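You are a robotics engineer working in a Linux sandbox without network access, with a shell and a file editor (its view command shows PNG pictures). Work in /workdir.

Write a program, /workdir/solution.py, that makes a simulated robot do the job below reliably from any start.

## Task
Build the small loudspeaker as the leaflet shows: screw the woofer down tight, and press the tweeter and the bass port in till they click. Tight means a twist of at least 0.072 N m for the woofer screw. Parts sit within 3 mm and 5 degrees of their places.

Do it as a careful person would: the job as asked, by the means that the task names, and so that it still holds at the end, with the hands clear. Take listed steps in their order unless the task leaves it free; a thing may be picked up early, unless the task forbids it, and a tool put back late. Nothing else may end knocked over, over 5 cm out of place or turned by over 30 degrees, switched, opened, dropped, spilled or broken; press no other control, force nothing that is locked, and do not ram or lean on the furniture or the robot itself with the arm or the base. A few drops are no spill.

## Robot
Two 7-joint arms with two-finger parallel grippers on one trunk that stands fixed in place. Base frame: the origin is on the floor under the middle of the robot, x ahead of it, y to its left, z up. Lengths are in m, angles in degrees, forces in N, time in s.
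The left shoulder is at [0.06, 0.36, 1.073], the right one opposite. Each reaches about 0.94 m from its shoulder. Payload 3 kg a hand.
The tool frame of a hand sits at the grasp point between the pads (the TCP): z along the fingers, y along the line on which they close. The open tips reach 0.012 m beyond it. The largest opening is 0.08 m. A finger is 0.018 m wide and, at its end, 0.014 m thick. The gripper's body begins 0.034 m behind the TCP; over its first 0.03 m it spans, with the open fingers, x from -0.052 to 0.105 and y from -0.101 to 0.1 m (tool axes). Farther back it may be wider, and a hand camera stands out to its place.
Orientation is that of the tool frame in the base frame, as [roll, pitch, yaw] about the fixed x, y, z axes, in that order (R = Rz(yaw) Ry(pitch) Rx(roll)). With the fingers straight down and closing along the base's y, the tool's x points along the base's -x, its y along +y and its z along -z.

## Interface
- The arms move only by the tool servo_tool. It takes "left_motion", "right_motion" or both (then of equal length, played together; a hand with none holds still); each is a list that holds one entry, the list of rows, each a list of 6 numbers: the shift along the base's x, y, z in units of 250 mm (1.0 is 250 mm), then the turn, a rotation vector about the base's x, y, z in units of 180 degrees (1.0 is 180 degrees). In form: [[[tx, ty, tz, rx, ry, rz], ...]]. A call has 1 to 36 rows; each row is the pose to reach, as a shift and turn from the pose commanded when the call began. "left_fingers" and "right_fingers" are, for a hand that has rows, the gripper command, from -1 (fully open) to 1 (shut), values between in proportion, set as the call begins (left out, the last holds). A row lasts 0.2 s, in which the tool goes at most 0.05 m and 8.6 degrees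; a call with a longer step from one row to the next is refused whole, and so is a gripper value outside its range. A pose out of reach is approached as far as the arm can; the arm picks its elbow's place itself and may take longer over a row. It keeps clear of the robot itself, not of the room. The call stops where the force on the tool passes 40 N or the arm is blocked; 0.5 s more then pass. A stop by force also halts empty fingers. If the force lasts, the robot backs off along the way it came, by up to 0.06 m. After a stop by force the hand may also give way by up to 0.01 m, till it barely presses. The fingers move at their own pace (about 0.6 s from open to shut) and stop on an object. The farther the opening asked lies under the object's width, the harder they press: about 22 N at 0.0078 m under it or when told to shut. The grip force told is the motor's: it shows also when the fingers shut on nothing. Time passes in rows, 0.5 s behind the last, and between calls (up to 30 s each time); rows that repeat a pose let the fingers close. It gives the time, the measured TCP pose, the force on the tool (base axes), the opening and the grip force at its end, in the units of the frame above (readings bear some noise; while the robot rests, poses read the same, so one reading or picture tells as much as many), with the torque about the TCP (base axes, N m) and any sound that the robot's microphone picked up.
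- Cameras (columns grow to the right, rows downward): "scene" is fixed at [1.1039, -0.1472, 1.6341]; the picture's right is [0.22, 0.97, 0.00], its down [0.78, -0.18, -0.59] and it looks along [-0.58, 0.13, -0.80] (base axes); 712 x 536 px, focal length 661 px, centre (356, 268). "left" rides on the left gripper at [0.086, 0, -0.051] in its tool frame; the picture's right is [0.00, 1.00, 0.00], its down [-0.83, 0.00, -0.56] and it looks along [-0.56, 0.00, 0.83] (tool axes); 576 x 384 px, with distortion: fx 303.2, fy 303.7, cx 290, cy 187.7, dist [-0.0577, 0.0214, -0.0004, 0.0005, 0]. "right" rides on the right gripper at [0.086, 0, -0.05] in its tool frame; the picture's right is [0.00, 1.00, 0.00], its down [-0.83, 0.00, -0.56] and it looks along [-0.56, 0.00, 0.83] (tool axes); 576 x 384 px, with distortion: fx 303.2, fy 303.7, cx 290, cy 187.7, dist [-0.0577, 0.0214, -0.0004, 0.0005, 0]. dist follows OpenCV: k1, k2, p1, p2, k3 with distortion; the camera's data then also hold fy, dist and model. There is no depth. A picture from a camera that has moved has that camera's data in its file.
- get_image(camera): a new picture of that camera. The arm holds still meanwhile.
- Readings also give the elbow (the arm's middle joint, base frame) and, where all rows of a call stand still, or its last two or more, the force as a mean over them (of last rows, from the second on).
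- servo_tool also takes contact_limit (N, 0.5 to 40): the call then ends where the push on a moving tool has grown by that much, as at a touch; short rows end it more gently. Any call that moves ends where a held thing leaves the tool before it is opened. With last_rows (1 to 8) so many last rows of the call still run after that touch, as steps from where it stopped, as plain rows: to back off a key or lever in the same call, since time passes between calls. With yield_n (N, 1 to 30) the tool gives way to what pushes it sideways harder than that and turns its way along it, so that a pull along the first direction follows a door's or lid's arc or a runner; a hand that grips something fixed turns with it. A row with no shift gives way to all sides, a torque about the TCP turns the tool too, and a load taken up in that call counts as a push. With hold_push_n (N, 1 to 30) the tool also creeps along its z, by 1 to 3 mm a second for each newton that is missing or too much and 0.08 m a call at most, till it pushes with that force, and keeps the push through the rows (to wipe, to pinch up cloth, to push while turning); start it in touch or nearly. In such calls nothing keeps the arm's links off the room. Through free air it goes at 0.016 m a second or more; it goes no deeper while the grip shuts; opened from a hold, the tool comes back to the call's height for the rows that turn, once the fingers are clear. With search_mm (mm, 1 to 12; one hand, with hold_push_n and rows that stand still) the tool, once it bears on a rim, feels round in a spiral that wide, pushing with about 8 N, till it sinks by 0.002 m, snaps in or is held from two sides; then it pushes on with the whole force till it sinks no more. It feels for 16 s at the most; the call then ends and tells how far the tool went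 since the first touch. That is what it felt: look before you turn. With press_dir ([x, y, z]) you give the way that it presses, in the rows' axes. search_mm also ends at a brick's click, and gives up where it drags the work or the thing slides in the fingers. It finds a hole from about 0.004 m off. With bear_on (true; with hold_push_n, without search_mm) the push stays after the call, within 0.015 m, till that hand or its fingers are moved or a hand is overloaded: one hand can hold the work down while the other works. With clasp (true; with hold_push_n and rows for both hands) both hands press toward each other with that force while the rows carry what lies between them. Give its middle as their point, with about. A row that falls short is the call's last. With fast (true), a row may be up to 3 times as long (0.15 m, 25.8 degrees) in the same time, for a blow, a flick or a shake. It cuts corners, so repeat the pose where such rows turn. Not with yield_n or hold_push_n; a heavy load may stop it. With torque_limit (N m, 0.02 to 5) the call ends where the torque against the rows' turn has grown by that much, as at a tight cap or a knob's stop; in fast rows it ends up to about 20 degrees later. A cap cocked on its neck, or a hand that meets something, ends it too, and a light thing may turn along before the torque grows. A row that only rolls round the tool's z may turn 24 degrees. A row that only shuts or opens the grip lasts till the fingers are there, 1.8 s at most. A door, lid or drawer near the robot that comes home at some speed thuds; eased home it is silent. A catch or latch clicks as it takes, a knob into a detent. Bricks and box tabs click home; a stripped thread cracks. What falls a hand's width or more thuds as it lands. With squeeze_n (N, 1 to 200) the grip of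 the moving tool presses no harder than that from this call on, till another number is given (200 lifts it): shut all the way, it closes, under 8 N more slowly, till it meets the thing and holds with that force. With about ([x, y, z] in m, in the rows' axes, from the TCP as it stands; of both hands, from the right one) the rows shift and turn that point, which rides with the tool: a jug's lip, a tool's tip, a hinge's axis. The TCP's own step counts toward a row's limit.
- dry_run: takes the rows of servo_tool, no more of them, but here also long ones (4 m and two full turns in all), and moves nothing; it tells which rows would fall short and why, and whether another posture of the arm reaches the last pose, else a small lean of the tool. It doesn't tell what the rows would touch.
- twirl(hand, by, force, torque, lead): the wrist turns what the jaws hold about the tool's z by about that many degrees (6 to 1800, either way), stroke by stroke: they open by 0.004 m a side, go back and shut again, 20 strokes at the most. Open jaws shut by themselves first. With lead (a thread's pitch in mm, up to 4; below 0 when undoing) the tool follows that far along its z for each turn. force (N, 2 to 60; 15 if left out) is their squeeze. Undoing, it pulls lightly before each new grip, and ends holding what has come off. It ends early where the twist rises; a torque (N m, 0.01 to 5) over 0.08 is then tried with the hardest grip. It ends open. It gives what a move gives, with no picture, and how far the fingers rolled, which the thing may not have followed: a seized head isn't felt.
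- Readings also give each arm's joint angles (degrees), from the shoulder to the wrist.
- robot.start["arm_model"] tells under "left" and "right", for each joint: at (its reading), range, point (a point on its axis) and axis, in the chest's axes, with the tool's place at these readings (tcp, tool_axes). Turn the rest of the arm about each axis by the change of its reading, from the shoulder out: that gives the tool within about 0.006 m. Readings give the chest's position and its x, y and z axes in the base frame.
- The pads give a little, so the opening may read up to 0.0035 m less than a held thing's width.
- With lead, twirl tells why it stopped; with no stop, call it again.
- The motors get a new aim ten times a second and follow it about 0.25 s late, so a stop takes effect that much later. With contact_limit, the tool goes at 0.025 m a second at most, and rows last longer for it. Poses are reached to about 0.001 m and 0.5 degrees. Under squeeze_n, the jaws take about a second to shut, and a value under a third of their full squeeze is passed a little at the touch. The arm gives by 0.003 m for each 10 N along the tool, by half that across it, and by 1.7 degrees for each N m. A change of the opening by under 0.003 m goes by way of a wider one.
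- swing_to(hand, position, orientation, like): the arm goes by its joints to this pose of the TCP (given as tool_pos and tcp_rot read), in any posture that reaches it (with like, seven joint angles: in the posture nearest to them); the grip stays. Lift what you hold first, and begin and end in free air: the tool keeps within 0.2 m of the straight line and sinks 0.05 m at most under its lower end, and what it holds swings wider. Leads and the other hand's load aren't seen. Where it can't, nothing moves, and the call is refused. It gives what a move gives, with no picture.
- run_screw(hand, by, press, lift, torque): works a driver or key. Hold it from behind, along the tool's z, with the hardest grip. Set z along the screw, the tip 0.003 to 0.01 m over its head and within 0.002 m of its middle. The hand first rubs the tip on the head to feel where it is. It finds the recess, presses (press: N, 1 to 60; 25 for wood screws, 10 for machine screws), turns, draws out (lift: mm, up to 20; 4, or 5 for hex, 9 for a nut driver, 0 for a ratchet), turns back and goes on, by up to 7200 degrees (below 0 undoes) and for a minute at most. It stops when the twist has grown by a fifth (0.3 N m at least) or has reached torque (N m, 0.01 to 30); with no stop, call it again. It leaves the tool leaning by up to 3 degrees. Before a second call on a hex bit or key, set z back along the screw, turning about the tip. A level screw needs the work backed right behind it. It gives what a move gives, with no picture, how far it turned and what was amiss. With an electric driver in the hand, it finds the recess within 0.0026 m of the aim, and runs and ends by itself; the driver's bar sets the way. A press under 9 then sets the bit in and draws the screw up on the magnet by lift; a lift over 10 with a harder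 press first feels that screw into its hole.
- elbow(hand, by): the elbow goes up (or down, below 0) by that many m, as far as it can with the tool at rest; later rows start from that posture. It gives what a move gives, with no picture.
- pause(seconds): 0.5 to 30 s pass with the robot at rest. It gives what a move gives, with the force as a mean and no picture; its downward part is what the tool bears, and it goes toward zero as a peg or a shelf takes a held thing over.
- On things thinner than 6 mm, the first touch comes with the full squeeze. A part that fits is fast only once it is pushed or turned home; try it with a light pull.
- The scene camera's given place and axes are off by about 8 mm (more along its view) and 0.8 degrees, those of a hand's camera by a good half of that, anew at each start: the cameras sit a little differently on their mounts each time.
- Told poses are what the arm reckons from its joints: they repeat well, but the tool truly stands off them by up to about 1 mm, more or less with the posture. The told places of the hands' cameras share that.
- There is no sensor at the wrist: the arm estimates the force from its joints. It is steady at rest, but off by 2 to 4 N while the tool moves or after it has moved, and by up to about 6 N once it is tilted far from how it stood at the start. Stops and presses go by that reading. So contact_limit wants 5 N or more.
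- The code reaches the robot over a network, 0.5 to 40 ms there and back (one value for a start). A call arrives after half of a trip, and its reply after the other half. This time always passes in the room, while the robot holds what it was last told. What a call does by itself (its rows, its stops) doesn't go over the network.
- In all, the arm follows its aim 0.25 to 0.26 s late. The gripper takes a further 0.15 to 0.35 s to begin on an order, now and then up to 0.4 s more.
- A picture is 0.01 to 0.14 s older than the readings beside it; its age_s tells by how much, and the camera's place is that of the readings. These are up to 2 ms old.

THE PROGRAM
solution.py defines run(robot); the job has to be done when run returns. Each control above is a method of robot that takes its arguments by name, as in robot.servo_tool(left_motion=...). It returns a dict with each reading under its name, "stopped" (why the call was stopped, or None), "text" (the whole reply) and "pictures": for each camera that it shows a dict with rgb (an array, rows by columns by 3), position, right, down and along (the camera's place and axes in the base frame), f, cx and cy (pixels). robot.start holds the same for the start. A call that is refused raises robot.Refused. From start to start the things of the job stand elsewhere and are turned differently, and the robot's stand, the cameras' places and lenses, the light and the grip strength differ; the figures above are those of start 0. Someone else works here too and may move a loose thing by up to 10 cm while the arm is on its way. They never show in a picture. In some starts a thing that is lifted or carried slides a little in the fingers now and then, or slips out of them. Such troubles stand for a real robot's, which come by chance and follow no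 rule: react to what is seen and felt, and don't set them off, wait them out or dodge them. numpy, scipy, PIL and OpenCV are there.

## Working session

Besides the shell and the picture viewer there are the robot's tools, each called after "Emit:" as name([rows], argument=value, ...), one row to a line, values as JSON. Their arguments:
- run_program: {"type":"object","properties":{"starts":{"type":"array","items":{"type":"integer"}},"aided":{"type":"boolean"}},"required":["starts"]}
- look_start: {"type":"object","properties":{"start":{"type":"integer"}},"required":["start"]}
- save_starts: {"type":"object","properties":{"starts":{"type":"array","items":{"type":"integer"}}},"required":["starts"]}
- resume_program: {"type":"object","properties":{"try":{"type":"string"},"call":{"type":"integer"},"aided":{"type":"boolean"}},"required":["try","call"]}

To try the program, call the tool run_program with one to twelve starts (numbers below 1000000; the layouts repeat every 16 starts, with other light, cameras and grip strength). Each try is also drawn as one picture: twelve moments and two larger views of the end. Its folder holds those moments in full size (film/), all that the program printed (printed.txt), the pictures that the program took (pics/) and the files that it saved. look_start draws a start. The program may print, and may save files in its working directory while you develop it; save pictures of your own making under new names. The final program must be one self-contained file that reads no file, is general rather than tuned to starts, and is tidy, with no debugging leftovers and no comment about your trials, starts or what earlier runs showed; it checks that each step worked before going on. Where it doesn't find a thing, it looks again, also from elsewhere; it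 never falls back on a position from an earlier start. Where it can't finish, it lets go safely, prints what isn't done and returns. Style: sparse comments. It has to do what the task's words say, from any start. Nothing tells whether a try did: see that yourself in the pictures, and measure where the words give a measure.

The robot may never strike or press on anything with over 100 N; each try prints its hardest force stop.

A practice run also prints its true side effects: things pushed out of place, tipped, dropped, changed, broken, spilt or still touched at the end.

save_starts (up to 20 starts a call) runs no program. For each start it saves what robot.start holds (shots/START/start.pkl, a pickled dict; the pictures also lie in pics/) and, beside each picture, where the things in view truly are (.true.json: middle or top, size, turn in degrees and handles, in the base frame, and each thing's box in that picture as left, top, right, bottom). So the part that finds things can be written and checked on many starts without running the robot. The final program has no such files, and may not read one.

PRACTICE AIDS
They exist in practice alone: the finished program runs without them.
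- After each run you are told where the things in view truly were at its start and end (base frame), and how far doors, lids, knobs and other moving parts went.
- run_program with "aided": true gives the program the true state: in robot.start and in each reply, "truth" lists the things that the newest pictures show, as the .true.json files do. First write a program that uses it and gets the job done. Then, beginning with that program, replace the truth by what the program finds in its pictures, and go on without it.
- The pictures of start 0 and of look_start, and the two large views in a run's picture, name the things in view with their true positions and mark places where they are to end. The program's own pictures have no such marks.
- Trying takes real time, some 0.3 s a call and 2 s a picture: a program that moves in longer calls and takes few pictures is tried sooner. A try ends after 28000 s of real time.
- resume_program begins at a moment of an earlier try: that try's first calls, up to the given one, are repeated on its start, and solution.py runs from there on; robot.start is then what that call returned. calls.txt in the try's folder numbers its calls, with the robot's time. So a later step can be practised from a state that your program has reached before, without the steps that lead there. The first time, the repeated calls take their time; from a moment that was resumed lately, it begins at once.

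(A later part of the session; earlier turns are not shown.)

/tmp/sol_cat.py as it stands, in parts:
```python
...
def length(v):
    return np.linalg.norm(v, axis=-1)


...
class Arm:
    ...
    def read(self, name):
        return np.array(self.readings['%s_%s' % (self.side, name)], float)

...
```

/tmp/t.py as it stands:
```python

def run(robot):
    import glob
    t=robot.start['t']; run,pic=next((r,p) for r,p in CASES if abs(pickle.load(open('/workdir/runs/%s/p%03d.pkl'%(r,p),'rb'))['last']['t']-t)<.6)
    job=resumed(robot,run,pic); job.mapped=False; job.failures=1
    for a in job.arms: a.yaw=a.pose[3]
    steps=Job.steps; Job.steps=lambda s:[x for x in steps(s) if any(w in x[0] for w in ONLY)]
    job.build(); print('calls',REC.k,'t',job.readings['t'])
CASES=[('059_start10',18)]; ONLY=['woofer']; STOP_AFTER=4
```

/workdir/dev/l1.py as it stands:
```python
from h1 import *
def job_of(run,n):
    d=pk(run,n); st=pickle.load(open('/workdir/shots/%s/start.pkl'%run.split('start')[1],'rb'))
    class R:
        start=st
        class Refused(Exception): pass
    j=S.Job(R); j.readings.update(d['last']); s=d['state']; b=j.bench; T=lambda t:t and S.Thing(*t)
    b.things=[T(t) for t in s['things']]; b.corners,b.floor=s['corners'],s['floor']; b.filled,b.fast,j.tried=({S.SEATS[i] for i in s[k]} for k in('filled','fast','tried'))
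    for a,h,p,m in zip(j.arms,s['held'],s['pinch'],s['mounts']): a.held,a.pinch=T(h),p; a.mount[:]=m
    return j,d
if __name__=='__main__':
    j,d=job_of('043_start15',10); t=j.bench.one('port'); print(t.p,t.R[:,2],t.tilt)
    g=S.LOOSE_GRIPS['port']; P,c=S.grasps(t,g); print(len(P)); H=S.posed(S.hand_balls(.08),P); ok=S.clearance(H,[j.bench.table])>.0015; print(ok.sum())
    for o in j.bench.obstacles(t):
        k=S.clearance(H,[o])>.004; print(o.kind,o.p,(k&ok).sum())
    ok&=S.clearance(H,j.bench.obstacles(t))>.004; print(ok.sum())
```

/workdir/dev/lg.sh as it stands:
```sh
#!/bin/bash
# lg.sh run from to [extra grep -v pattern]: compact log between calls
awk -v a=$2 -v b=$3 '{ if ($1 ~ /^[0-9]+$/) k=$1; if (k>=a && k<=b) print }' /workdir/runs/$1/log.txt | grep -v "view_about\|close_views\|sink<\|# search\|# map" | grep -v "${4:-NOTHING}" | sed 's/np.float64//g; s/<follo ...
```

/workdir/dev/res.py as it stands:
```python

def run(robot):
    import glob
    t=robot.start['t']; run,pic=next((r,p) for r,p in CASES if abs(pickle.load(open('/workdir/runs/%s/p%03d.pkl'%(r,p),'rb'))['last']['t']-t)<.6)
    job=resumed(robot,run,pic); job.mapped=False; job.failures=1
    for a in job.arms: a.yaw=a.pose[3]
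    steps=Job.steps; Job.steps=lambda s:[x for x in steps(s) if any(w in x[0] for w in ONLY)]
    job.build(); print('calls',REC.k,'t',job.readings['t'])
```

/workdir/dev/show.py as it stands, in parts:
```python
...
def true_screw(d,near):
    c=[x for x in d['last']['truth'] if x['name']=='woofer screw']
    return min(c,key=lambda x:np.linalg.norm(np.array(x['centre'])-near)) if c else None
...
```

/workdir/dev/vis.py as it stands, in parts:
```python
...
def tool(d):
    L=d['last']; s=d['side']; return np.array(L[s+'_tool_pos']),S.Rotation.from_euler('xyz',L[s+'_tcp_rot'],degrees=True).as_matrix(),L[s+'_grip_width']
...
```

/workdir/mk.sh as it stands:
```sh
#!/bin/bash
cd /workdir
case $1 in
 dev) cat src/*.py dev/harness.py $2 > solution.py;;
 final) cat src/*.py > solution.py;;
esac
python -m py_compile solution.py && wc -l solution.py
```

Emit:
resume_program(try="059_start10", call=110, aided=true)

```text
start 10: the program ran to its end; ended at 410 s after 70 calls; force stops 0; side effects: none; picture: runs/060_start10/film.png
truly, at the start (base frame, m): loudspeaker cabinet middle [0.545, 0.071, 0.78], turned 4.0 degrees; woofer middle [0.412, 0.164, 0.753], turned 135.0 degrees; woofer screw middle [0.445, 0.031, 0.74], turned 0.0 degrees; woofer screw middle [0.629, 0.052, 0.74], turned 24.0 degrees; woofer screw middle [0.63, 0.207, 0.74], turned 63.0 degrees; woofer screw middle [0.711, 0.105, 0.74], turned -45.0 degrees; tweeter middle [0.533, 0.26, 0.742], turned -153.0 degrees; bass port middle [0.398, 0.032, 0.762], turned 40.0 degrees; loudspeaker leaflet middle [0.668, 0.433, 0.863], turned 3.0 degrees; electric cross screwdriver middle [0.709, 0.197, 0.889], turned 8.0 degrees; way bar (green end pushed in: it drives in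; red: o middle [0.71, 0.193, 0.838], slid to 0.005 (shut -0.005, open 0.005); electric cross screwdriver shaft middle [0.709, 0.198, 0.785], turned to -0.0 degrees (shut 0.0, open 360.0); yellow screwdriver block middle [0.709, 0.198, 0.765], turned 8.0 degrees
truly, at the end (base frame, m): loudspeaker cabinet middle [0.546, 0.071, 0.78], turned 4.0 degrees; woofer middle [0.547, 0.071, 0.819], turned -85.0 degrees; woofer screw middle [0.485, 0.002, 0.733], turned 25.0 degrees; woofer screw middle [0.629, 0.052, 0.74], turned 24.0 degrees; woofer screw middle [0.63, 0.207, 0.74], turned 63.0 degrees; woofer screw middle [0.711, 0.105, 0.74], turned -45.0 degrees; tweeter middle [0.533, 0.26, 0.742], turned -153.0 degrees; bass port middle [0.184, 0.012, 0.061], turned 82.0 degrees
truly, parts that move: way bar (green end pushed in: it drives in; red: o slides from -5 (shut) to 5 (open) mm: 5 at the start, 5 to 5 on the way, 5 at the end; electric cross screwdriver shaft turns from 0 (shut) to 360 (open) degrees: -0 at the start, -0 to -0 on the way, -0 at the end
The loudspeaker is built.
calls 69 t 409.8
```

```bash
cd /workdir; W=170 dev/lg.sh 060_start10 36 70 "follow_route<park" | tail -28; (cat dev/res.py; echo "CASES=[('058_start13',127)]; ONLY=['port']; STOP_AFTER=4") > /tmp/t.py; ./mk.sh dev /tmp/t.py
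```

```text
46 r swing_home<park<reach<approach<grasp<take [0.4802,-0.3801,1.2002] [180.0,0.0,-179.8] w0.0548 q[-1,-25,-1,125,-1,80,-2] 
47 l move<reach<approach<grasp<take [0.4314,0.2372,0.796] [-179.8,-19.8,171.8] w0.08 q[8,17,9,144,1,40,8] 
48 pic 18 left grasp<take
   # locate 0.77 woofer err [-1.3  0.4  0.5] yaw -0.2 tilt 66.0/66
49 l feel<grasp<take [0.4327,0.2387,0.7726] [-179.8,-19.8,171.8] w0.08 q[8,21,8,143,0,36,8] 
50 l feel<grasp<take [0.4311,0.2386,0.7664] [-179.8,-19.8,171.8] w0.08 q[8,22,8,143,0,36,8] 
51 l fingers<grasp<take [0.4312,0.2387,0.7665] [-179.9,-19.8,171.8] w0.0737 q[8,22,8,143,0,36,8] 
52 l fingers<grasp<take [0.4312,0.2387,0.7665] [-179.9,-19.8,171.8] w0.0737 q[8,22,8,143,0,36,8] 
53 pic 19 left take
   # gripped 0.63 woofer err [-0.5  0.3  0.2] yaw 1.8 tilt 65.9/66 hand [-8.2 19.8 -0.1]
   # place (0,(-180.0),(0.014))
54 l move<aim [0.4308,0.2392,0.8864] [-179.8,-19.8,171.8] w0.0737 q[8,2,9,144,3,53,6] 
55 l move<aim [0.5363,0.0888,0.8862] [179.8,39.3,21.0] w0.0737 q[1,33,23,104,15,75,-143] 
56 l move<aim [0.5487,0.0714,0.8794] [178.9,46.0,2.4] w0.0737 q[5,45,24,85,6,92,-150] 
57 pic 20 left aim
   # locate 0.62 cabinet err [-1.6  0.5  0. ] yaw 0.3 tilt 0.0/0
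   # held 0.66 woofer err [-1.2 -0.5  0.5] yaw -0.2 tilt 0.7/1
58 l move<aim [0.546,0.0708,0.8802] [-179.9,45.9,4.6] w0.0737 q[5,44,24,86,6,92,-149] 
62 l feel [0.5464,0.0716,0.8588] [-179.9,45.9,4.5] w0.0737 q[5,47,24,86,6,90,-150] 
63 l feel [0.5466,0.0719,0.8465] [-179.9,45.8,4.5] w0.0737 q[5,48,24,86,5,89,-150] 
64 l fingers<release<fit [0.5465,0.0719,0.8464] [-179.9,45.8,4.5] w0.08 q[5,48,24,86,5,89,-150] 
65 l rise<release<fit [0.5462,0.0718,0.8766] [-179.9,45.8,4.5] w0.08 q[4,45,24,87,6,91,-149] 
66 pic 21 left fit
   # locate 0.55 cabinet err [-1.6  0.5  0. ] yaw 0.3 tilt 0.0/0
   # in_seat 0.79 woofer err [-2.3  0.5  0.2] yaw -0.1 tilt 0.0/0 off [ 0.3 -0.   0.2] 0.6
69 l swing_home<park [0.5002,0.3099,1.2892] [-179.8,0.2,179.9] w0.08 q[2,-19,3,107,1,92,5] 
2175 solution.py
```

Emit:
resume_program(try="058_start13", call=418, aided=true)

```text
start 13: the program ran to its end; ended at 1084 s after 74 calls; force stops 0; side effects: none; picture: runs/061_start13/film.png
truly, at the start (base frame, m): loudspeaker cabinet middle [0.554, 0.062, 0.78], turned 5.0 degrees; woofer middle [0.423, 0.268, 0.753], turned -90.0 degrees; woofer screw middle [0.349, 0.063, 0.74], turned 15.0 degrees; woofer screw middle [0.643, 0.216, 0.74], turned -87.0 degrees; woofer screw middle [0.453, 0.177, 0.74], turned 145.0 degrees; woofer screw middle [0.789, 0.109, 0.74], turned -176.0 degrees; tweeter middle [0.54, 0.252, 0.742], turned -108.0 degrees; bass port middle [0.433, 0.113, 0.762], turned 84.0 degrees; loudspeaker leaflet middle [0.57, 0.45, 0.863], turned -4.0 degrees; electric cross screwdriver middle [0.732, 0.188, 0.889], turned -21.0 degrees; way bar (green end pushed in: it drives in; red: o middle [0.731, 0.184, 0.838], slid to 0.005 (shut -0.005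, open 0.005); electric cross screwdriver shaft middle [0.732, 0.189, 0.785], turned to -0.0 degrees (shut 0.0, open 360.0); cross screwdriver middle [0.755, -0.001, 0.745], turned 14.0 degrees; yellow screwdriver block middle [0.733, 0.189, 0.765], turned -21.0 degrees; woofer screw block middle [0.715, 0.073, 0.742], turned 0.0 degrees
truly, at the end (base frame, m): loudspeaker cabinet middle [0.497, 0.059, 0.78], turned 29.0 degrees; woofer middle [0.497, 0.059, 0.819], turned 29.0 degrees; woofer screw middle [0.349, 0.063, 0.74], turned 15.0 degrees; woofer screw middle [0.643, 0.216, 0.74], turned -87.0 degrees; woofer screw middle [0.453, 0.177, 0.74], turned 145.0 degrees; woofer screw middle [0.789, 0.109, 0.74], turned -176.0 degrees; tweeter middle [0.464, 0.118, 0.827], turned -42.0 degrees; bass port middle [0.53, 0.0, 0.803], turned 39.0 degrees
truly, parts that move: way bar (green end pushed in: it drives in; red: o slides from -5 (shut) to 5 (open) mm: 5 at the start, 5 to 5 on the way, 5 at the end; electric cross screwdriver shaft turns from 0 (shut) to 360 (open) degrees: -0 at the start, -0 to -0 on the way, -0 at the end
The loudspeaker is built.
calls 73 t 1083.8
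```

```bash
cd /workdir; cp -r src /tmp/src_bak_0520; cat /tmp/stop3.py; ./mk.sh dev /tmp/stop3.py
```

```text
STOP_AFTER=3
2167 solution.py
```

Emit:
run_program(starts=[102,104,105,106,107,108,109,110,111], aided=true)

```text
start 102: the program ran to its end; ended at 630 s after 338 calls; force stops 0; side effects: none; picture: runs/062_start102/film.png
truly, at the start (base frame, m): loudspeaker cabinet middle [0.55, 0.071, 0.78], turned 6.0 degrees; woofer middle [0.406, 0.094, 0.753], turned -78.0 degrees; woofer screw middle [0.548, 0.261, 0.74], turned 129.0 degrees; woofer screw middle [0.683, -0.043, 0.74], turned 73.0 degrees; woofer screw middle [0.814, 0.095, 0.74], turned 36.0 degrees; woofer screw middle [0.597, -0.057, 0.74], turned 131.0 degrees; tweeter middle [0.419, 0.271, 0.742], turned -79.0 degrees; bass port middle [0.434, -0.014, 0.762], turned -56.0 degrees; loudspeaker leaflet middle [0.607, 0.432, 0.863], turned -1.0 degrees; electric cross screwdriver middle [0.726, 0.229, 0.889], turned 0.0 degrees; way bar (green end pushed in: it drives in; red: o middle [0.726, 0.224, 0.838], slid to 0.005 (shut -0.005, open 0.005); cross screwdriver middle [0.746, 0.01, 0.745], turned 1.0 degrees; woofer screw block middle [0.715, 0.073, 0.742], turned 0.0 degrees; power valve middle [0.899, 0.088, 0.804], turned -130.0 degrees; electric cross screwdriver shaft middle [0.726, 0.23, 0.785], turned to -0.0 degrees (shut 0.0, open 360.0); driver valve middle [0.899, 0.008, 0.786], turned -115.0 degrees
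truly, at the end (base frame, m): loudspeaker cabinet middle [0.551, 0.07, 0.78], turned 3.0 degrees; woofer middle [0.551, 0.07, 0.819], turned -87.0 degrees; woofer screw middle [0.519, 0.099, 0.827], turned -119.0 degrees; woofer screw middle [0.584, 0.041, 0.827], turned 168.0 degrees; woofer screw middle [0.581, 0.103, 0.827], turned 139.0 degrees; woofer screw middle [0.522, 0.037, 0.827], turned 50.0 degrees; tweeter middle [0.548, 0.137, 0.827], turned -76.0 degrees; bass port middle [0.555, 0.003, 0.803], turned -113.0 degrees
truly, parts that move: way bar (green end pushed in: it drives in; red: o slides from -5 (shut) to 5 (open) mm: 5 at the start, 5 to 5 on the way, 5 at the end; electric cross screwdriver shaft turns from 0 (shut) to 360 (open) degrees: -0 at the start, -10983.5 to -0 on the way, -10983.5 at the end
The loudspeaker is built.
calls 338 t 630.5

start 104: the program ran to its end; ended at 575 s after 317 calls; force stops 0; side effects: nearfield screw is still touched; picture: runs/062_start104/film.png
truly, at the start (base frame, m): loudspeaker cabinet middle [0.559, -0.022, 0.78], turned -3.0 degrees; woofer middle [0.426, 0.009, 0.753], turned -14.0 degrees; woofer screw middle [0.651, -0.151, 0.74], turned 115.0 degrees; woofer screw middle [0.514, 0.113, 0.74], turned -147.0 degrees; woofer screw middle [0.642, 0.065, 0.74], turned 39.0 degrees; woofer screw middle [0.76, 0.016, 0.74], turned -2.0 degrees; tweeter middle [0.467, 0.127, 0.742], turned 103.0 degrees; bass port middle [0.454, -0.113, 0.762], turned 7.0 degrees; loudspeaker leaflet middle [0.64, 0.356, 0.863], turned 14.0 degrees; electric cross screwdriver middle [0.723, 0.137, 0.889], turned 8.0 degrees; way bar (green end pushed in: it drives in; red: o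 middle [0.723, 0.133, 0.838], slid to 0.005 (shut -0.005, open 0.005); electric cross screwdriver shaft middle [0.723, 0.138, 0.785], turned to -0.0 degrees (shut 0.0, open 360.0); yellow screwdriver block middle [0.722, 0.138, 0.765], turned 8.0 degrees; cross screwdriver middle [0.74, -0.099, 0.745], turned -1.0 degrees
truly, at the end (base frame, m): loudspeaker cabinet middle [0.52, -0.02, 0.78], turned 5.0 degrees; woofer middle [0.519, -0.02, 0.819], turned 5.0 degrees; woofer screw middle [0.554, -0.048, 0.832], turned -140.0 degrees; woofer screw middle [0.486, 0.008, 0.832], turned -157.0 degrees; woofer screw middle [0.483, -0.373, 1.187], turned -155.0 degrees; woofer screw middle [0.548, 0.014, 0.832], turned 131.0 degrees; tweeter middle [0.467, 0.127, 0.742], turned 103.0 degrees; bass port middle [0.454, -0.113, 0.762], turned 7.0 degrees
truly, parts that move: way bar (green end pushed in: it drives in; red: o slides from -5 (shut) to 5 (open) mm: 5 at the start, 5 to 5 on the way, 5 at the end; electric cross screwdriver shaft turns from 0 (shut) to 360 (open) degrees: -0 at the start, -0 to -0 on the way, -0 at the end
Setback: Trouble('the screw is not in its place') call 180 pic 44 ['fit']
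Setback: Trouble('the screw is not in its place') call 224 pic 57 ['fit']
Setback: Trouble('the screw is not in its place') call 267 pic 70 ['fit']
Setback: Trouble('the screw is not where it was seen') call 302 pic 82 ['empty_hands', 'set_down', 'put_down', 'locate']
Setback: Trouble('the screw is not where it was seen') call 311 pic 83 ['set_down', 'put_down', 'locate']
Not done: put the screws in; put the cabinet back; drive the screws; check the screws; set the tweeter in; press the tweeter home; set the bass port in; press the bass port home.
calls 317 t 574.8

start 105: the program ran to its end; ended at 929 s after 475 calls; force stops 2, the hardest at 40 N; side effects: none; picture: runs/062_start105/film.png
truly, at the start (base frame, m): loudspeaker cabinet middle [0.562, -0.002, 0.78], turned 3.0 degrees; woofer middle [0.404, 0.03, 0.753], turned -102.0 degrees; woofer screw middle [0.545, 0.124, 0.74], turned -96.0 degrees; woofer screw middle [0.839, 0.025, 0.74], turned -143.0 degrees; woofer screw middle [0.482, 0.031, 0.74], turned 15.0 degrees; woofer screw middle [0.659, 0.009, 0.74], turned 57.0 degrees; tweeter middle [0.534, 0.17, 0.742], turned -98.0 degrees; bass port middle [0.412, -0.126, 0.762], turned 63.0 degrees; electric cross screwdriver middle [0.707, 0.09, 0.889], turned 13.0 degrees; loudspeaker leaflet middle [0.578, 0.358, 0.863], turned 6.0 degrees; way bar (green end pushed in: it drives in; red: o middle [0.708, 0.086, 0.838], slid to 0.005 (shut -0.005, open 0.005); cross screwdriver middle [0.752, -0.105, 0.745], turned 1.0 degrees; woofer screw block middle [0.715, -0.027, 0.742], turned 0.0 degrees; electric cross screwdriver shaft middle [0.707, 0.091, 0.785], turned to -0.0 degrees (shut 0.0, open 360.0); yellow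 screwdriver block middle [0.707, 0.092, 0.765], turned 13.0 degrees; power valve middle [0.899, -0.012, 0.804], turned -130.0 degrees
truly, at the end (base frame, m): loudspeaker cabinet middle [0.562, -0.003, 0.78], turned 3.0 degrees; woofer middle [0.561, -0.004, 0.819], turned -88.0 degrees; woofer screw middle [0.529, 0.026, 0.827], turned -153.0 degrees; woofer screw middle [0.591, 0.029, 0.827], turned 141.0 degrees; woofer screw middle [0.532, -0.036, 0.827], turned -125.0 degrees; woofer screw middle [0.594, -0.033, 0.827], turned 11.0 degrees; tweeter middle [0.558, 0.064, 0.827], turned -95.0 degrees; bass port middle [0.565, -0.07, 0.803], turned 6.0 degrees
truly, parts that move: way bar (green end pushed in: it drives in; red: o slides from -5 (shut) to 5 (open) mm: 5 at the start, 5 to 5 on the way, 5 at the end; electric cross screwdriver shaft turns from 0 (shut) to 360 (open) degrees: -0 at the start, -10047.6 to -0 on the way, -10047.6 at the end
Setback: Trouble('the woofer is not where it was seen') call 59 pic 22 ['fit', 'fetch', 'take', 'grasp', 'locate']
  call 140 move<follow_route<travel<aim<g ['stopped in row 9 (right hand): the held thing left the tool; the commanded pose is now the']
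Setback: Trouble('the screw left the fingers') call 141 pic 43 ['fit', 'gauge_beside', 'aim', 'travel', 'go', 'follow_route', 'move', 'servo']
  call 354 run_down<drive ['stopped in row 5 (left hand): the force on the tool passed its limit at 40 N (the readings']
  call 397 run_down<drive ['stopped in row 4 (left hand): the force on the tool passed its limit at 40 N (the readings']
The loudspeaker is built.
calls 475 t 929.0

start 106: the program ran to its end; ended at 658 s after 359 calls; force stops 0; side effects: none; picture: runs/062_start106/film.png
truly, at the start (base frame, m): loudspeaker cabinet middle [0.545, 0.071, 0.78], turned 4.0 degrees; woofer middle [0.412, 0.164, 0.753], turned 135.0 degrees; woofer screw middle [0.445, 0.031, 0.74], turned 0.0 degrees; woofer screw middle [0.629, 0.052, 0.74], turned 24.0 degrees; woofer screw middle [0.63, 0.207, 0.74], turned 63.0 degrees; woofer screw middle [0.711, 0.105, 0.74], turned -45.0 degrees; tweeter middle [0.533, 0.26, 0.742], turned -153.0 degrees; bass port middle [0.398, 0.032, 0.762], turned 40.0 degrees; electric cross screwdriver middle [0.709, 0.197, 0.889], turned 8.0 degrees; loudspeaker leaflet middle [0.668, 0.433, 0.863], turned 3.0 degrees; way bar (green end pushed in: it drives in; red: o middle [0.71, 0.193, 0.838], slid to 0.005 (shut -0.005, open 0.005); electric cross screwdriver shaft middle [0.709, 0.198, 0.785], turned to -0.0 degrees (shut 0.0, open 360.0); yellow screwdriver block middle [0.709, 0.198, 0.765], turned 8.0 degrees; cross screwdriver middle [0.756, -0.004, 0.745], turned -4.0 degrees; driver valve middle [0.899, 0.008, 0.786], turned -115.0 degrees; woofer screw block middle [0.715, 0.073, 0.742], turned 0.0 degrees
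truly, at the end (base frame, m): loudspeaker cabinet middle [0.53, 0.071, 0.78], turned 2.0 degrees; woofer middle [0.531, 0.071, 0.819], turned 92.0 degrees; woofer screw middle [0.501, 0.038, 0.827], turned -94.0 degrees; woofer screw middle [0.563, 0.041, 0.827], turned 175.0 degrees; woofer screw middle [0.498, 0.1, 0.827], turned -89.0 degrees; woofer screw middle [0.56, 0.103, 0.827], turned -13.0 degrees; tweeter middle [0.528, 0.138, 0.827], turned -152.0 degrees; bass port middle [0.533, 0.004, 0.803], turned 13.0 degrees
truly, parts that move: way bar (green end pushed in: it drives in; red: o slides from -5 (shut) to 5 (open) mm: 5 at the start, 5 to 5 on the way, 5 at the end; electric cross screwdriver shaft turns from 0 (shut) to 360 (open) degrees: -0 at the start, -9979.3 to -0 on the way, -9979.3 at the end
The loudspeaker is built.
calls 359 t 657.8

start 107: the program ran to its end; ended at 700 s after 374 calls; force stops 0; side effects: none; picture: runs/062_start107/film.png
truly, at the start (base frame, m): loudspeaker cabinet middle [0.545, 0.003, 0.78], turned -1.0 degrees; woofer middle [0.407, -0.032, 0.753], turned 0.0 degrees; woofer screw middle [0.657, -0.141, 0.74], turned -173.0 degrees; woofer screw middle [0.498, -0.153, 0.74], turned 56.0 degrees; woofer screw middle [0.799, 0.06, 0.74], turned 51.0 degrees; woofer screw middle [0.706, -0.063, 0.74], turned 81.0 degrees; tweeter middle [0.377, 0.154, 0.742], turned 170.0 degrees; bass port middle [0.409, -0.109, 0.762], turned -66.0 degrees; electric cross screwdriver middle [0.68, 0.117, 0.889], turned 28.0 degrees; way bar (green end pushed in: it drives in; red: o middle [0.682, 0.113, 0.838], slid to 0.005 (shut -0.005, open 0.005); loudspeaker leaflet middle [0.596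, 0.328, 0.863], turned -10.0 degrees; electric cross screwdriver shaft middle [0.68, 0.118, 0.785], turned to -0.0 degrees (shut 0.0, open 360.0); yellow screwdriver block middle [0.68, 0.118, 0.765], turned 28.0 degrees; power valve middle [0.899, 0.068, 0.804], turned -75.0 degrees; woofer screw block middle [0.715, -0.027, 0.742], turned 0.0 degrees; power valve middle [0.899, -0.012, 0.804], turned -130.0 degrees
truly, at the end (base frame, m): loudspeaker cabinet middle [0.544, 0.003, 0.78], turned -1.0 degrees; woofer middle [0.544, 0.003, 0.819], turned 89.0 degrees; woofer screw middle [0.574, -0.029, 0.827], turned 110.0 degrees; woofer screw middle [0.514, 0.035, 0.827], turned 111.0 degrees; woofer screw middle [0.512, -0.027, 0.827], turned -143.0 degrees; woofer screw middle [0.576, 0.033, 0.827], turned 94.0 degrees; tweeter middle [0.546, 0.07, 0.827], turned -147.0 degrees; bass port middle [0.542, -0.064, 0.803], turned -142.0 degrees
truly, parts that move: way bar (green end pushed in: it drives in; red: o slides from -5 (shut) to 5 (open) mm: 5 at the start, 5 to 5 on the way, 5 at the end; electric cross screwdriver shaft turns from 0 (shut) to 360 (open) degrees: -0 at the start, -10432 to -0 on the way, -10432 at the end
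The loudspeaker is built.
calls 374 t 700.3

start 108: the program ran to its end; ended at 743 s after 424 calls; force stops 1, the hardest at 40 N; side effects: none; picture: runs/062_start108/film.png
truly, at the start (base frame, m): loudspeaker cabinet middle [0.555, -0.012, 0.78], turned 0.0 degrees; woofer middle [0.426, -0.016, 0.753], turned 24.0 degrees; woofer screw middle [0.478, -0.149, 0.74], turned -128.0 degrees; woofer screw middle [0.642, 0.115, 0.74], turned -150.0 degrees; woofer screw middle [0.8, -0.043, 0.74], turned 134.0 degrees; woofer screw middle [0.559, 0.108, 0.74], turned 54.0 degrees; tweeter middle [0.387, 0.088, 0.742], turned 83.0 degrees; bass port middle [0.493, 0.127, 0.762], turned 168.0 degrees; loudspeaker leaflet middle [0.591, 0.319, 0.863], turned -7.0 degrees; electric cross screwdriver middle [0.725, 0.089, 0.889], turned -13.0 degrees; way bar (green end pushed in: it drives in; red: o middle [0.724, 0.085, 0.838], slid to 0.005 (shut -0.005, open 0.005); cross screwdriver middle [0.732, -0.091, 0.745], turned -4.0 degrees; electric cross screwdriver shaft middle [0.726, 0.09, 0.785], turned to -0.0 degrees (shut 0.0, open 360.0); woofer screw block middle [0.715, -0.027, 0.742], turned 0.0 degrees; yellow screwdriver block middle [0.726, 0.09, 0.765], turned -13.0 degrees; driver valve middle [0.899, -0.092, 0.786], turned -115.0 degrees
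truly, at the end (base frame, m): loudspeaker cabinet middle [0.555, -0.012, 0.78], turned 0.0 degrees; woofer middle [0.555, -0.012, 0.819], turned -1.0 degrees; woofer screw middle [0.523, -0.043, 0.827], turned 159.0 degrees; woofer screw middle [0.586, 0.019, 0.827], turned -11.0 degrees; woofer screw middle [0.585, -0.043, 0.827], turned 144.0 degrees; woofer screw middle [0.524, 0.019, 0.827], turned -173.0 degrees; tweeter middle [0.555, 0.055, 0.827], turned 172.0 degrees; bass port middle [0.554, -0.079, 0.803], turned 17.0 degrees
truly, parts that move: way bar (green end pushed in: it drives in; red: o slides from -5 (shut) to 5 (open) mm: 5 at the start, 5 to 5 on the way, 5 at the end; electric cross screwdriver shaft turns from 0 (shut) to 360 (open) degrees: -0 at the start, -10729.4 to -0 on the way, -10729.4 at the end
  call 278 run_down<drive ['stopped in row 4 (left hand): the force on the tool passed its limit at 40 N (the readings']
The loudspeaker is built.
calls 424 t 743.0

start 109: the program ran to its end; ended at 1036 s after 494 calls; force stops 1, the hardest at 40 N; side effects: none; picture: runs/062_start109/film.png
truly, at the start (base frame, m): loudspeaker cabinet middle [0.554, 0.062, 0.78], turned 5.0 degrees; woofer middle [0.423, 0.268, 0.753], turned -90.0 degrees; woofer screw middle [0.349, 0.063, 0.74], turned 15.0 degrees; woofer screw middle [0.643, 0.216, 0.74], turned -87.0 degrees; woofer screw middle [0.453, 0.177, 0.74], turned 145.0 degrees; woofer screw middle [0.789, 0.109, 0.74], turned -176.0 degrees; tweeter middle [0.54, 0.252, 0.742], turned -108.0 degrees; bass port middle [0.433, 0.113, 0.762], turned 84.0 degrees; loudspeaker leaflet middle [0.57, 0.45, 0.863], turned -4.0 degrees; electric cross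 screwdriver middle [0.732, 0.188, 0.889], turned -21.0 degrees; way bar (green end pushed in: it drives in; red: o middle [0.73, 0.184, 0.838], slid to 0.005 (shut -0.005, open 0.005); cross screwdriver middle [0.755, -0.001, 0.745], turned 14.0 degrees; woofer screw block middle [0.715, 0.073, 0.742], turned 0.0 degrees; electric cross screwdriver shaft middle [0.732, 0.189, 0.785], turned to -0.0 degrees (shut 0.0, open 360.0); yellow screwdriver block middle [0.732, 0.189, 0.765], turned -21.0 degrees; driver valve middle [0.899, 0.008, 0.786], turned -115.0 degrees
truly, at the end (base frame, m): loudspeaker cabinet middle [0.555, 0.061, 0.78], turned 5.0 degrees; woofer middle [0.555, 0.061, 0.819], turned -85.0 degrees; woofer screw middle [0.521, 0.089, 0.827], turned -130.0 degrees; woofer screw middle [0.583, 0.095, 0.827], turned 71.0 degrees; woofer screw middle [0.527, 0.028, 0.827], turned -176.0 degrees; woofer screw middle [0.588, 0.033, 0.827], turned 142.0 degrees; tweeter middle [0.549, 0.128, 0.827], turned -119.0 degrees; bass port middle [0.561, -0.006, 0.803], turned 58.0 degrees
truly, parts that move: way bar (green end pushed in: it drives in; red: o slides from -5 (shut) to 5 (open) mm: 5 at the start, 5 to 5 on the way, 5 at the end; electric cross screwdriver shaft turns from 0 (shut) to 360 (open) degrees: -0 at the start, -10457.2 to -0 on the way, -10457.2 at the end
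Setback: Trouble('the screw is not in its place') call 197 pic 49 ['fit']
  call 257 fingers<grasp<take<fetch<fit ['stopped in row 1 (left hand): the force on the tool passed its limit at 40 N (the readings']
Setback: Trouble('the fingers missed the screw') call 258 pic 68 ['fit', 'fetch', 'take', 'grasp']
Setback: Trouble('the fingers missed the screw') call 316 pic 87 ['fit', 'fetch', 'take', 'grasp']
The loudspeaker is built.
calls 494 t 1036.4

start 110: the program ran to its end; ended at 842 s after 431 calls; force stops 2, the hardest at 40 N; side effects: none; picture: runs/062_start110/film.png
truly, at the start (base frame, m): loudspeaker cabinet middle [0.556, -0.029, 0.78], turned 4.0 degrees; woofer middle [0.43, -0.102, 0.753], turned -7.0 degrees; woofer screw middle [0.823, 0.057, 0.74], turned 76.0 degrees; woofer screw middle [0.478, 0.179, 0.74], turned 78.0 degrees; woofer screw middle [0.458, 0.038, 0.74], turned 48.0 degrees; woofer screw middle [0.653, -0.137, 0.74], turned 107.0 degrees; tweeter middle [0.425, 0.127, 0.742], turned 35.0 degrees; bass port middle [0.582, 0.125, 0.762], turned -133.0 degrees; loudspeaker leaflet middle [0.592, 0.331, 0.863], turned 6.0 degrees; electric cross screwdriver middle [0.72, 0.115, 0.889], turned -4.0 degrees; way bar (green end pushed in: it drives in; red: o middle [0.72, 0.111, 0.838], slid to 0.005 (shut -0.005, open 0.005); electric cross screwdriver shaft middle [0.72, 0.116, 0.785], turned to -0.0 degrees (shut 0.0, open 360.0); cross screwdriver middle [0.753, -0.081, 0.745], turned 2.0 degrees; yellow screwdriver block middle [0.72, 0.116, 0.765], turned -4.0 degrees; woofer screw block middle [0.715, -0.027, 0.742], turned 0.0 degrees; driver valve middle [0.899, -0.092, 0.786], turned -115.0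 degrees
truly, at the end (base frame, m): loudspeaker cabinet middle [0.556, -0.029, 0.78], turned 4.0 degrees; woofer middle [0.555, -0.029, 0.819], turned 4.0 degrees; woofer screw middle [0.527, -0.062, 0.827], turned 18.0 degrees; woofer screw middle [0.523, 0.0, 0.827], turned -173.0 degrees; woofer screw middle [0.585, 0.005, 0.827], turned -130.0 degrees; woofer screw middle [0.589, -0.057, 0.827], turned 63.0 degrees; tweeter middle [0.551, 0.038, 0.827], turned -24.0 degrees; bass port middle [0.561, -0.095, 0.803], turned -129.0 degrees
truly, parts that move: way bar (green end pushed in: it drives in; red: o slides from -5 (shut) to 5 (open) mm: 5 at the start, 5 to 5 on the way, 5 at the end; electric cross screwdriver shaft turns from 0 (shut) to 360 (open) degrees: -0 at the start, -9927.3 to -0 on the way, -9927.3 at the end
Setback: Trouble('the screw is not in its place') call 118 pic 34 ['fit']
  call 290 run_down<drive ['stopped in row 30 (left hand): the force on the tool passed its limit at 40 N (the reading']
  call 321 run_down<drive ['stopped in row 6 (left hand): the force on the tool passed its limit at 40 N (the readings']
  call 349 move<follow_route<travel<aim<i ['stopped in row 7 (left hand): the held thing left the tool; the commanded pose is now the ']
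Setback: Trouble('the tweeter left the fingers') call 350 pic 78 ['fit', 'insert', 'aim', 'travel', 'go', 'follow_route', 'move', 'servo']
The loudspeaker is built.
calls 431 t 841.8

start 111: the program ran to its end; ended at 896 s after 387 calls; force stops 1, the hardest at 40 N; side effects: nearfield tool was pushed out of place; picture: runs/062_start111/film.png
truly, at the start (base frame, m): loudspeaker cabinet middle [0.551, 0.005, 0.78], turned 0.0 degrees; woofer middle [0.411, 0.013, 0.753], turned 33.0 degrees; woofer screw middle [0.825, 0.045, 0.74], turned -161.0 degrees; woofer screw middle [0.6, 0.146, 0.74], turned -3.0 degrees; woofer screw middle [0.54, 0.161, 0.74], turned -84.0 degrees; woofer screw middle [0.742, 0.017, 0.74], turned -9.0 degrees; tweeter middle [0.496, 0.198, 0.742], turned -89.0 degrees; bass port middle [0.409, -0.091, 0.762], turned 62.0 degrees; loudspeaker leaflet middle [0.612, 0.35, 0.863], turned -1.0 degrees; electric cross screwdriver middle [0.732, 0.117, 0.889], turned -6.0 degrees; way bar (green end pushed in: it drives in; red: o middle [0.732, 0.112, 0.838], slid to 0.005 (shut -0.005, open 0.005); cross screwdriver middle [0.729, -0.118, 0.745], turned 2.0 degrees; electric cross screwdriver shaft middle [0.732, 0.118, 0.785], turned to -0.0 degrees (shut 0.0, open 360.0); woofer screw block middle [0.715, -0.027, 0.742], turned 0.0 degrees; yellow screwdriver block middle [0.732, 0.118, 0.765], turned -6.0 degrees
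truly, at the end (base frame, m): loudspeaker cabinet middle [0.551, 0.005, 0.78], turned 0.0 degrees; woofer middle [0.551, 0.005, 0.819], turned 0.0 degrees; woofer screw middle [0.707, 0.087, 0.733], turned 14.0 degrees; woofer screw middle [0.52, 0.036, 0.832], turned 21.0 degrees; woofer screw middle [0.52, -0.026, 0.832], turned 89.0 degrees; woofer screw middle [0.582, 0.036, 0.832], turned 123.0 degrees; tweeter middle [0.496, 0.198, 0.742], turned -89.0 degrees; bass port middle [0.409, -0.091, 0.762], turned 62.0 degrees
truly, parts that move: way bar (green end pushed in: it drives in; red: o slides from -5 (shut) to 5 (open) mm: 5 at the start, 5 to 5 on the way, 5 at the end; electric cross screwdriver shaft turns from 0 (shut) to 360 (open) degrees: -0 at the start, -0 to -0 on the way, -0 at the end
  call 62 retreat<travel<reach<close_vie ['left hand out of reach, approached as far as the arm can: row 14 (row 14: the arm is stret']
Setback: Trouble('the screw is not in its place') call 138 pic 37 ['fit']
  call 230 move<follow_route<travel<aim<g ['heard: thud', 'stopped in row 23 (left hand): the held thing left the tool; the commanded pose is now the']
Setback: Trouble('the screw left the fingers') call 231 pic 62 ['fit', 'gauge_beside', 'aim', 'travel', 'go', 'follow_route', 'move', 'servo']
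  call 278 fingers<grasp<take<fetch<fit ['stopped in row 1 (right hand): the force on the tool passed its limit at 40 N (the reading']
Setback: Trouble('the fingers missed the screw') call 280 pic 77 ['fit', 'fetch', 'take', 'grasp']
Setback: Trouble('the fingers missed the screw') call 333 pic 96 ['fit', 'fetch', 'take', 'grasp']
Setback: Trouble('the fingers missed the screw') call 385 pic 113 ['fit', 'fetch', 'take', 'grasp']
Not done: put the screws in; put the driver's stand back; drive the screws; check the screws; set the tweeter in; press the tweeter home; set the bass port in; press the bass port home.
calls 387 t 896.2
```

```bash
cd /workdir; W=175 dev/lg.sh 062_start104 155 182 "follow_route<park"; cd dev; python show.py 062_start104 41 42 43 44 57 70 82 83 && ls -la /tmp/show.png
```

```text
155 r feel<grasp<take [0.6415,0.0635,0.7595] [179.9,-0.3,10.0] w0.0191 q[25,56,14,81,-17,45,-145] 
156 r feel<grasp<take [0.6423,0.0653,0.753] [179.9,-0.2,10.0] w0.0191 q[25,57,14,80,-17,45,-145] 
157 r fingers<grasp<take [0.6423,0.0654,0.7532] [179.9,-0.2,10.0] w0.0075 q[25,57,14,80,-17,45,-145] 
158 r fingers<grasp<take [0.6423,0.0654,0.7532] [179.9,-0.2,10.0] w0.0075 q[25,57,14,80,-17,45,-145] 
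   # place (0,(-136.00000000000003),(0.002))
159 r move<aim<gauge_beside<fit [0.6424,0.0645,0.8881] [179.9,-0.2,10.0] w0.0075 q[24,43,16,84,-14,55,-146] 
160 r move<aim<gauge_beside<fit [0.4928,-0.059,0.8674] [180.0,-0.4,-116.6] w0.0075 q[36,16,-1,132,0,33,-29] 
161 pic 41 right aim<gauge_beside<fit
   # locate 0.67 cabinet err [0.5 0.  0. ] yaw 0.3 tilt 0.0/0
   # held 0.45 screw err [ 0.4  0.3 -0.8] yaw -38.6 tilt 0.5/2
162 r move<aim<gauge_beside<fit [0.4913,-0.0603,0.8675] [-179.6,-0.4,-117.0] w0.0075 q[36,15,-1,132,0,32,-28] 
164 r feel<gauge<gauge<gauge_beside<fit [0.4923,-0.0597,0.8529] [-179.6,-0.4,-117.0] w0.0075 q[38,18,-3,132,1,31,-29] ['touch']
165 r feel<gauge<gauge<gauge_beside<fit [0.4924,-0.0598,0.8529] [-179.6,-0.4,-117.0] w0.0075 q[38,18,-3,132,1,31,-29] ['touch']
166 r rise<gauge<gauge<gauge_beside<fit [0.4921,-0.0601,0.8692] [-179.6,-0.4,-117.0] w0.0075 q[38,15,-3,132,1,33,-28] 
   # gauge -0.5 True
167 r move<aim [0.5044,-0.0571,0.8693] [-179.6,-0.3,-116.5] w0.0075 q[38,17,-3,130,1,34,-30] 
168 pic 42 right aim
   # locate 0.59 cabinet err [0.4 0.2 0. ] yaw 0.3 tilt 0.0/0
   # held 0.43 screw err [0.7 0.  0.3] yaw -38.5 tilt 0.8/2
169 r move<aim [0.5037,-0.0577,0.8699] [-178.8,-0.5,-116.9] w0.0075 q[38,16,-4,130,0,33,-28] 
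173 r feel [0.5048,-0.0571,0.85] [-178.8,-0.4,-116.9] w0.0075 q[38,19,-3,130,0,31,-28] 
174 r feel [0.5049,-0.0571,0.8473] [-178.8,-0.4,-116.9] w0.0075 q[38,20,-3,130,0,30,-28] 
175 pic 43 right still_upright
   # held 0.40 screw err [-0.6  0.4  0.2] yaw -37.9 tilt 5.6/1
176 r fingers<release<fit [0.5049,-0.0573,0.8474] [-178.8,-0.4,-116.9] w0.0186 q[38,20,-3,130,0,30,-28] 
177 r rise<release<fit [0.5046,-0.0572,0.8771] [-178.8,-0.4,-116.9] w0.0186 q[38,16,-3,130,-1,34,-28] 
178 pic 44 right fit
   # locate 0.55 cabinet err [-0.1 -1.1  0. ] yaw -0.1 tilt 0.0/0
   # in_seat 0.11 screw err [  1.1  -0.8 -32.8] yaw -83.1 tilt 0.0/5 off [-0.4  0.2 -0.8] -0.0
179 r fingers<take_back<fit [0.5045,-0.0573,0.8771] [-178.8,-0.4,-116.9] w0.0075 q[38,16,-3,130,-1,34,-28] 
180 r fingers<take_back<fit [0.5045,-0.0573,0.8771] [-178.8,-0.4,-116.9] w0.0075 q[38,16,-3,130,-1,34,-28] 
   # SETBACK Trouble('the screw is not in its place') 
41 aim<gauge_beside<fit {'name': 'woofer screw', 'centre': [0.493, -0.059, 0.855], 'size': [0.009, 0.009, 0.02], 'yaw': -88.0, 'tilt': 2, 'foot_top_z': [0.844, 0.865]}
42 aim<insert<fit {'name': 'woofer screw', 'centre': [0.504, -0.057, 0.856], 'size': [0.009, 0.009, 0.02], 'yaw': -88.0, 'tilt': 2, 'foot_top_z': [0.846, 0.867]}
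43 still_upright<insert<fit {'name': 'woofer screw', 'centre': [0.505, -0.057, 0.834], 'size': [0.009, 0.009, 0.02], 'yaw': -89.0, 'tilt': 1, 'foot_top_z': [0.824, 0.844]}
44 fit {'name': 'woofer screw', 'centre': [0.499, -0.055, 0.864], 'size': [0.009, 0.009, 0.02], 'yaw': -89.0, 'tilt': 5, 'foot_top_z': [0.853, 0.874]}
57 fit {'name': 'woofer screw', 'centre': [0.494, -0.056, 0.864], 'size': [0.009, 0.009, 0.02], 'yaw': -75.0, 'tilt': 4, 'foot_top_z': [0.854, 0.875]}
70 fit {'name': 'woofer screw', 'centre': [0.489, -0.054, 0.864], 'size': [0.009, 0.009, 0.02], 'yaw': -84.0, 'tilt': 4, 'foot_top_z': [0.854, 0.874]}
82 put_down<set_down<empty_hands {'name': 'woofer screw', 'centre': [0.783, 0.016, 0.77], 'size': [0.009, 0.009, 0.02], 'yaw': 71.0, 'tilt': 12, 'foot_top_z': [0.759, 0.781]}
83 put_down<set_down<empty_hands {'name': 'woofer screw', 'centre': [0.786, 0.017, 0.77], 'size': [0.009, 0.009, 0.02], 'yaw': 70.0, 'tilt': 12, 'foot_top_z': [0.759, 0.781]}
-rw-r--r-- 1 agent agent 575800 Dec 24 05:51 /tmp/show.png
```

View /tmp/show.png

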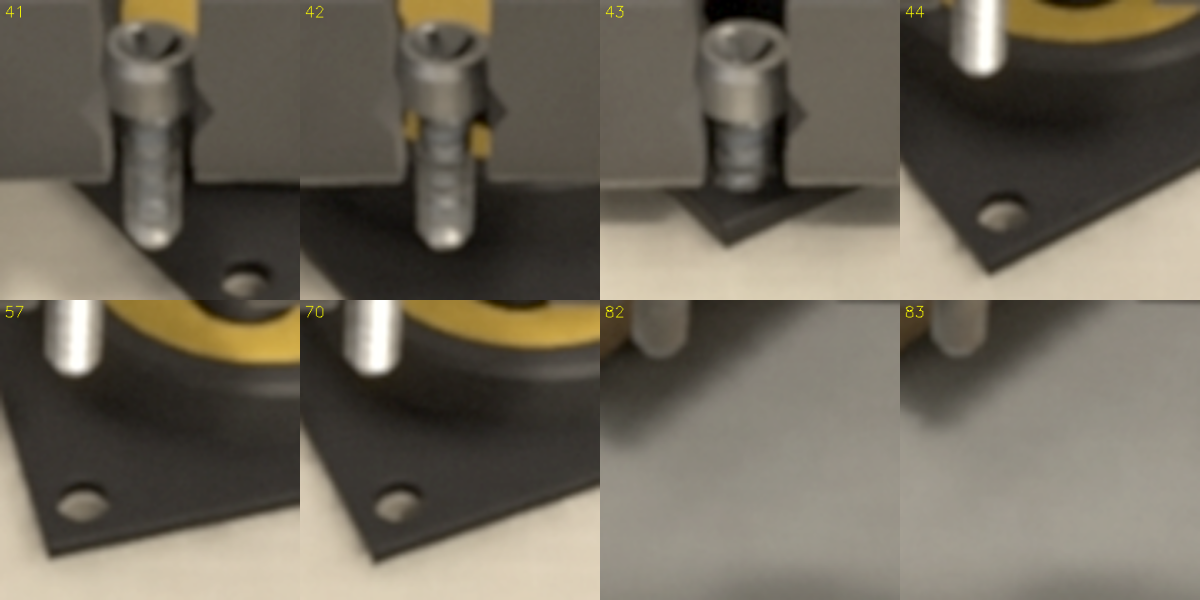

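```bash
cd /workdir/dev; cat > cling.py <<'EOF'
from s1 import *
import os
rows=[]
for f in sorted(glob.glob('/workdir/runs/0[4-9]*/log.txt')):
    run=f.split('/')[3]; L=open(f).read().split('\n')
    pics=[(int(m.group(1)),m.group(2)) for m in (re.match(r'\d+ pic (\d+) \w+ (\S+)',l) for l in L) if m]
    for k,(n,tag) in enumerate(pics[:-1]):
        if tag.startswith('still_upright') and pics[k+1][1]=='fit':
            try: d=pk(run,n); e=pk(run,n+1); c=pk(run,n-1)
            except FileNotFoundError: continue
            if not d['last'].get('truth') or not d['state']['held'][d['side']=='left']: continue
            def rel(d):
                p,R,w=tool(d); t=true_screw(d,p)
                return ((np.array(t['centre'])-p)@R*1000,w*1000,t['tilt'],t['centre'][2],R) if t else None
            a,b,o=rel(d),rel(e),rel(c)
            if not a or not b or not o: continue
            head=o[0]+np.array([0,0,8])@o[4]
            cl=S.length(b[0])<22
            rows.append((cl,run,n,d['side'][0],round(a[1],1),round(o[1],1),head.round(1).tolist(),round(np.degrees(np.arcsin(a[4][2,0]))),o[2],a[2],b[3],b[2],b[0].round().tolist()))
print(len(rows))
for r in rows:
    if r[0] or abs(r[10]-.832)>.0015: print(r)
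ok=[r for r in rows if not r[0]]
import collections; print(sorted(collections.Counter(r[4] for r in ok).items()))
print([ (r[4],r[6],r[7]) for r in ok if r[4]<7.7])
H=np.array([r[6] for r in ok]); print(np.percentile(H,[0,10,50,90,100],axis=0))
EOF
python cling.py | sed 's/np.float64//g'
```

```text
109
(np.True_, '051_start1', 49, 'r', 7.5, 7.8, [0.8, -0.2, 5.6], 5, 5, 5, 0.866, 7, [0.0, -6.0, 14.0])
(np.False_, '051_start14', 58, 'r', 7.9, 7.9, [-7.4, 0.5, 8.0], -19, 48, 85, 0.836, 81, [6.0, 1.0, 41.0])
(np.False_, '055_start4', 188, 'r', 7.5, 7.5, [-2.6, 0.2, -1.8], 21, 149, 150, 0.836, 81, [-25.0, 10.0, 39.0])
(np.False_, '055_start4', 342, 'l', 7.7, 7.7, [-0.5, 0.4, 5.3], -24, 48, 59, 0.835, 75, [17.0, -1.0, 37.0])
(np.False_, '057_start6', 49, 'l', 8.0, 8.0, [-1.3, 0.1, 5.3], -4, 2, 1, 0.84, 0, [21.0, 7.0, 35.0])
(np.True_, '062_start104', 43, 'r', 7.5, 7.5, [0.1, 0.4, 5.3], 0, 2, 1, 0.864, 5, [0.0, 6.0, 13.0])
(np.True_, '062_start104', 56, 'r', 7.5, 7.5, [-0.1, 0.5, 5.6], 2, 3, 2, 0.864, 4, [0.0, 7.0, 14.0])
(np.True_, '062_start104', 69, 'r', 7.5, 7.5, [-0.3, 0.1, 5.4], 2, 3, 3, 0.864, 4, [-0.0, 6.0, 13.0])
[(7.5, 1), (7.6, 3), (7.7, 17), (7.8, 28), (7.9, 10), (8.0, 33), (8.1, 8), (8.2, 3), (8.4, 2)]
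[(7.5, [-2.6, 0.2, -1.8], 21), (7.6, [-0.9, -0.0, 5.2], 0), (7.6, [-0.3, 0.3, 5.2], 10), (7.6, [-0.3, 0.1, 8.6], 30)]
[[-7.4  -3.   -1.8 ]
 [-1.3  -0.66  5.14]
 [ 0.   -0.2   5.9 ]
 [ 2.06  0.5   8.96]
 [ 4.    0.9  10.7 ]]
```

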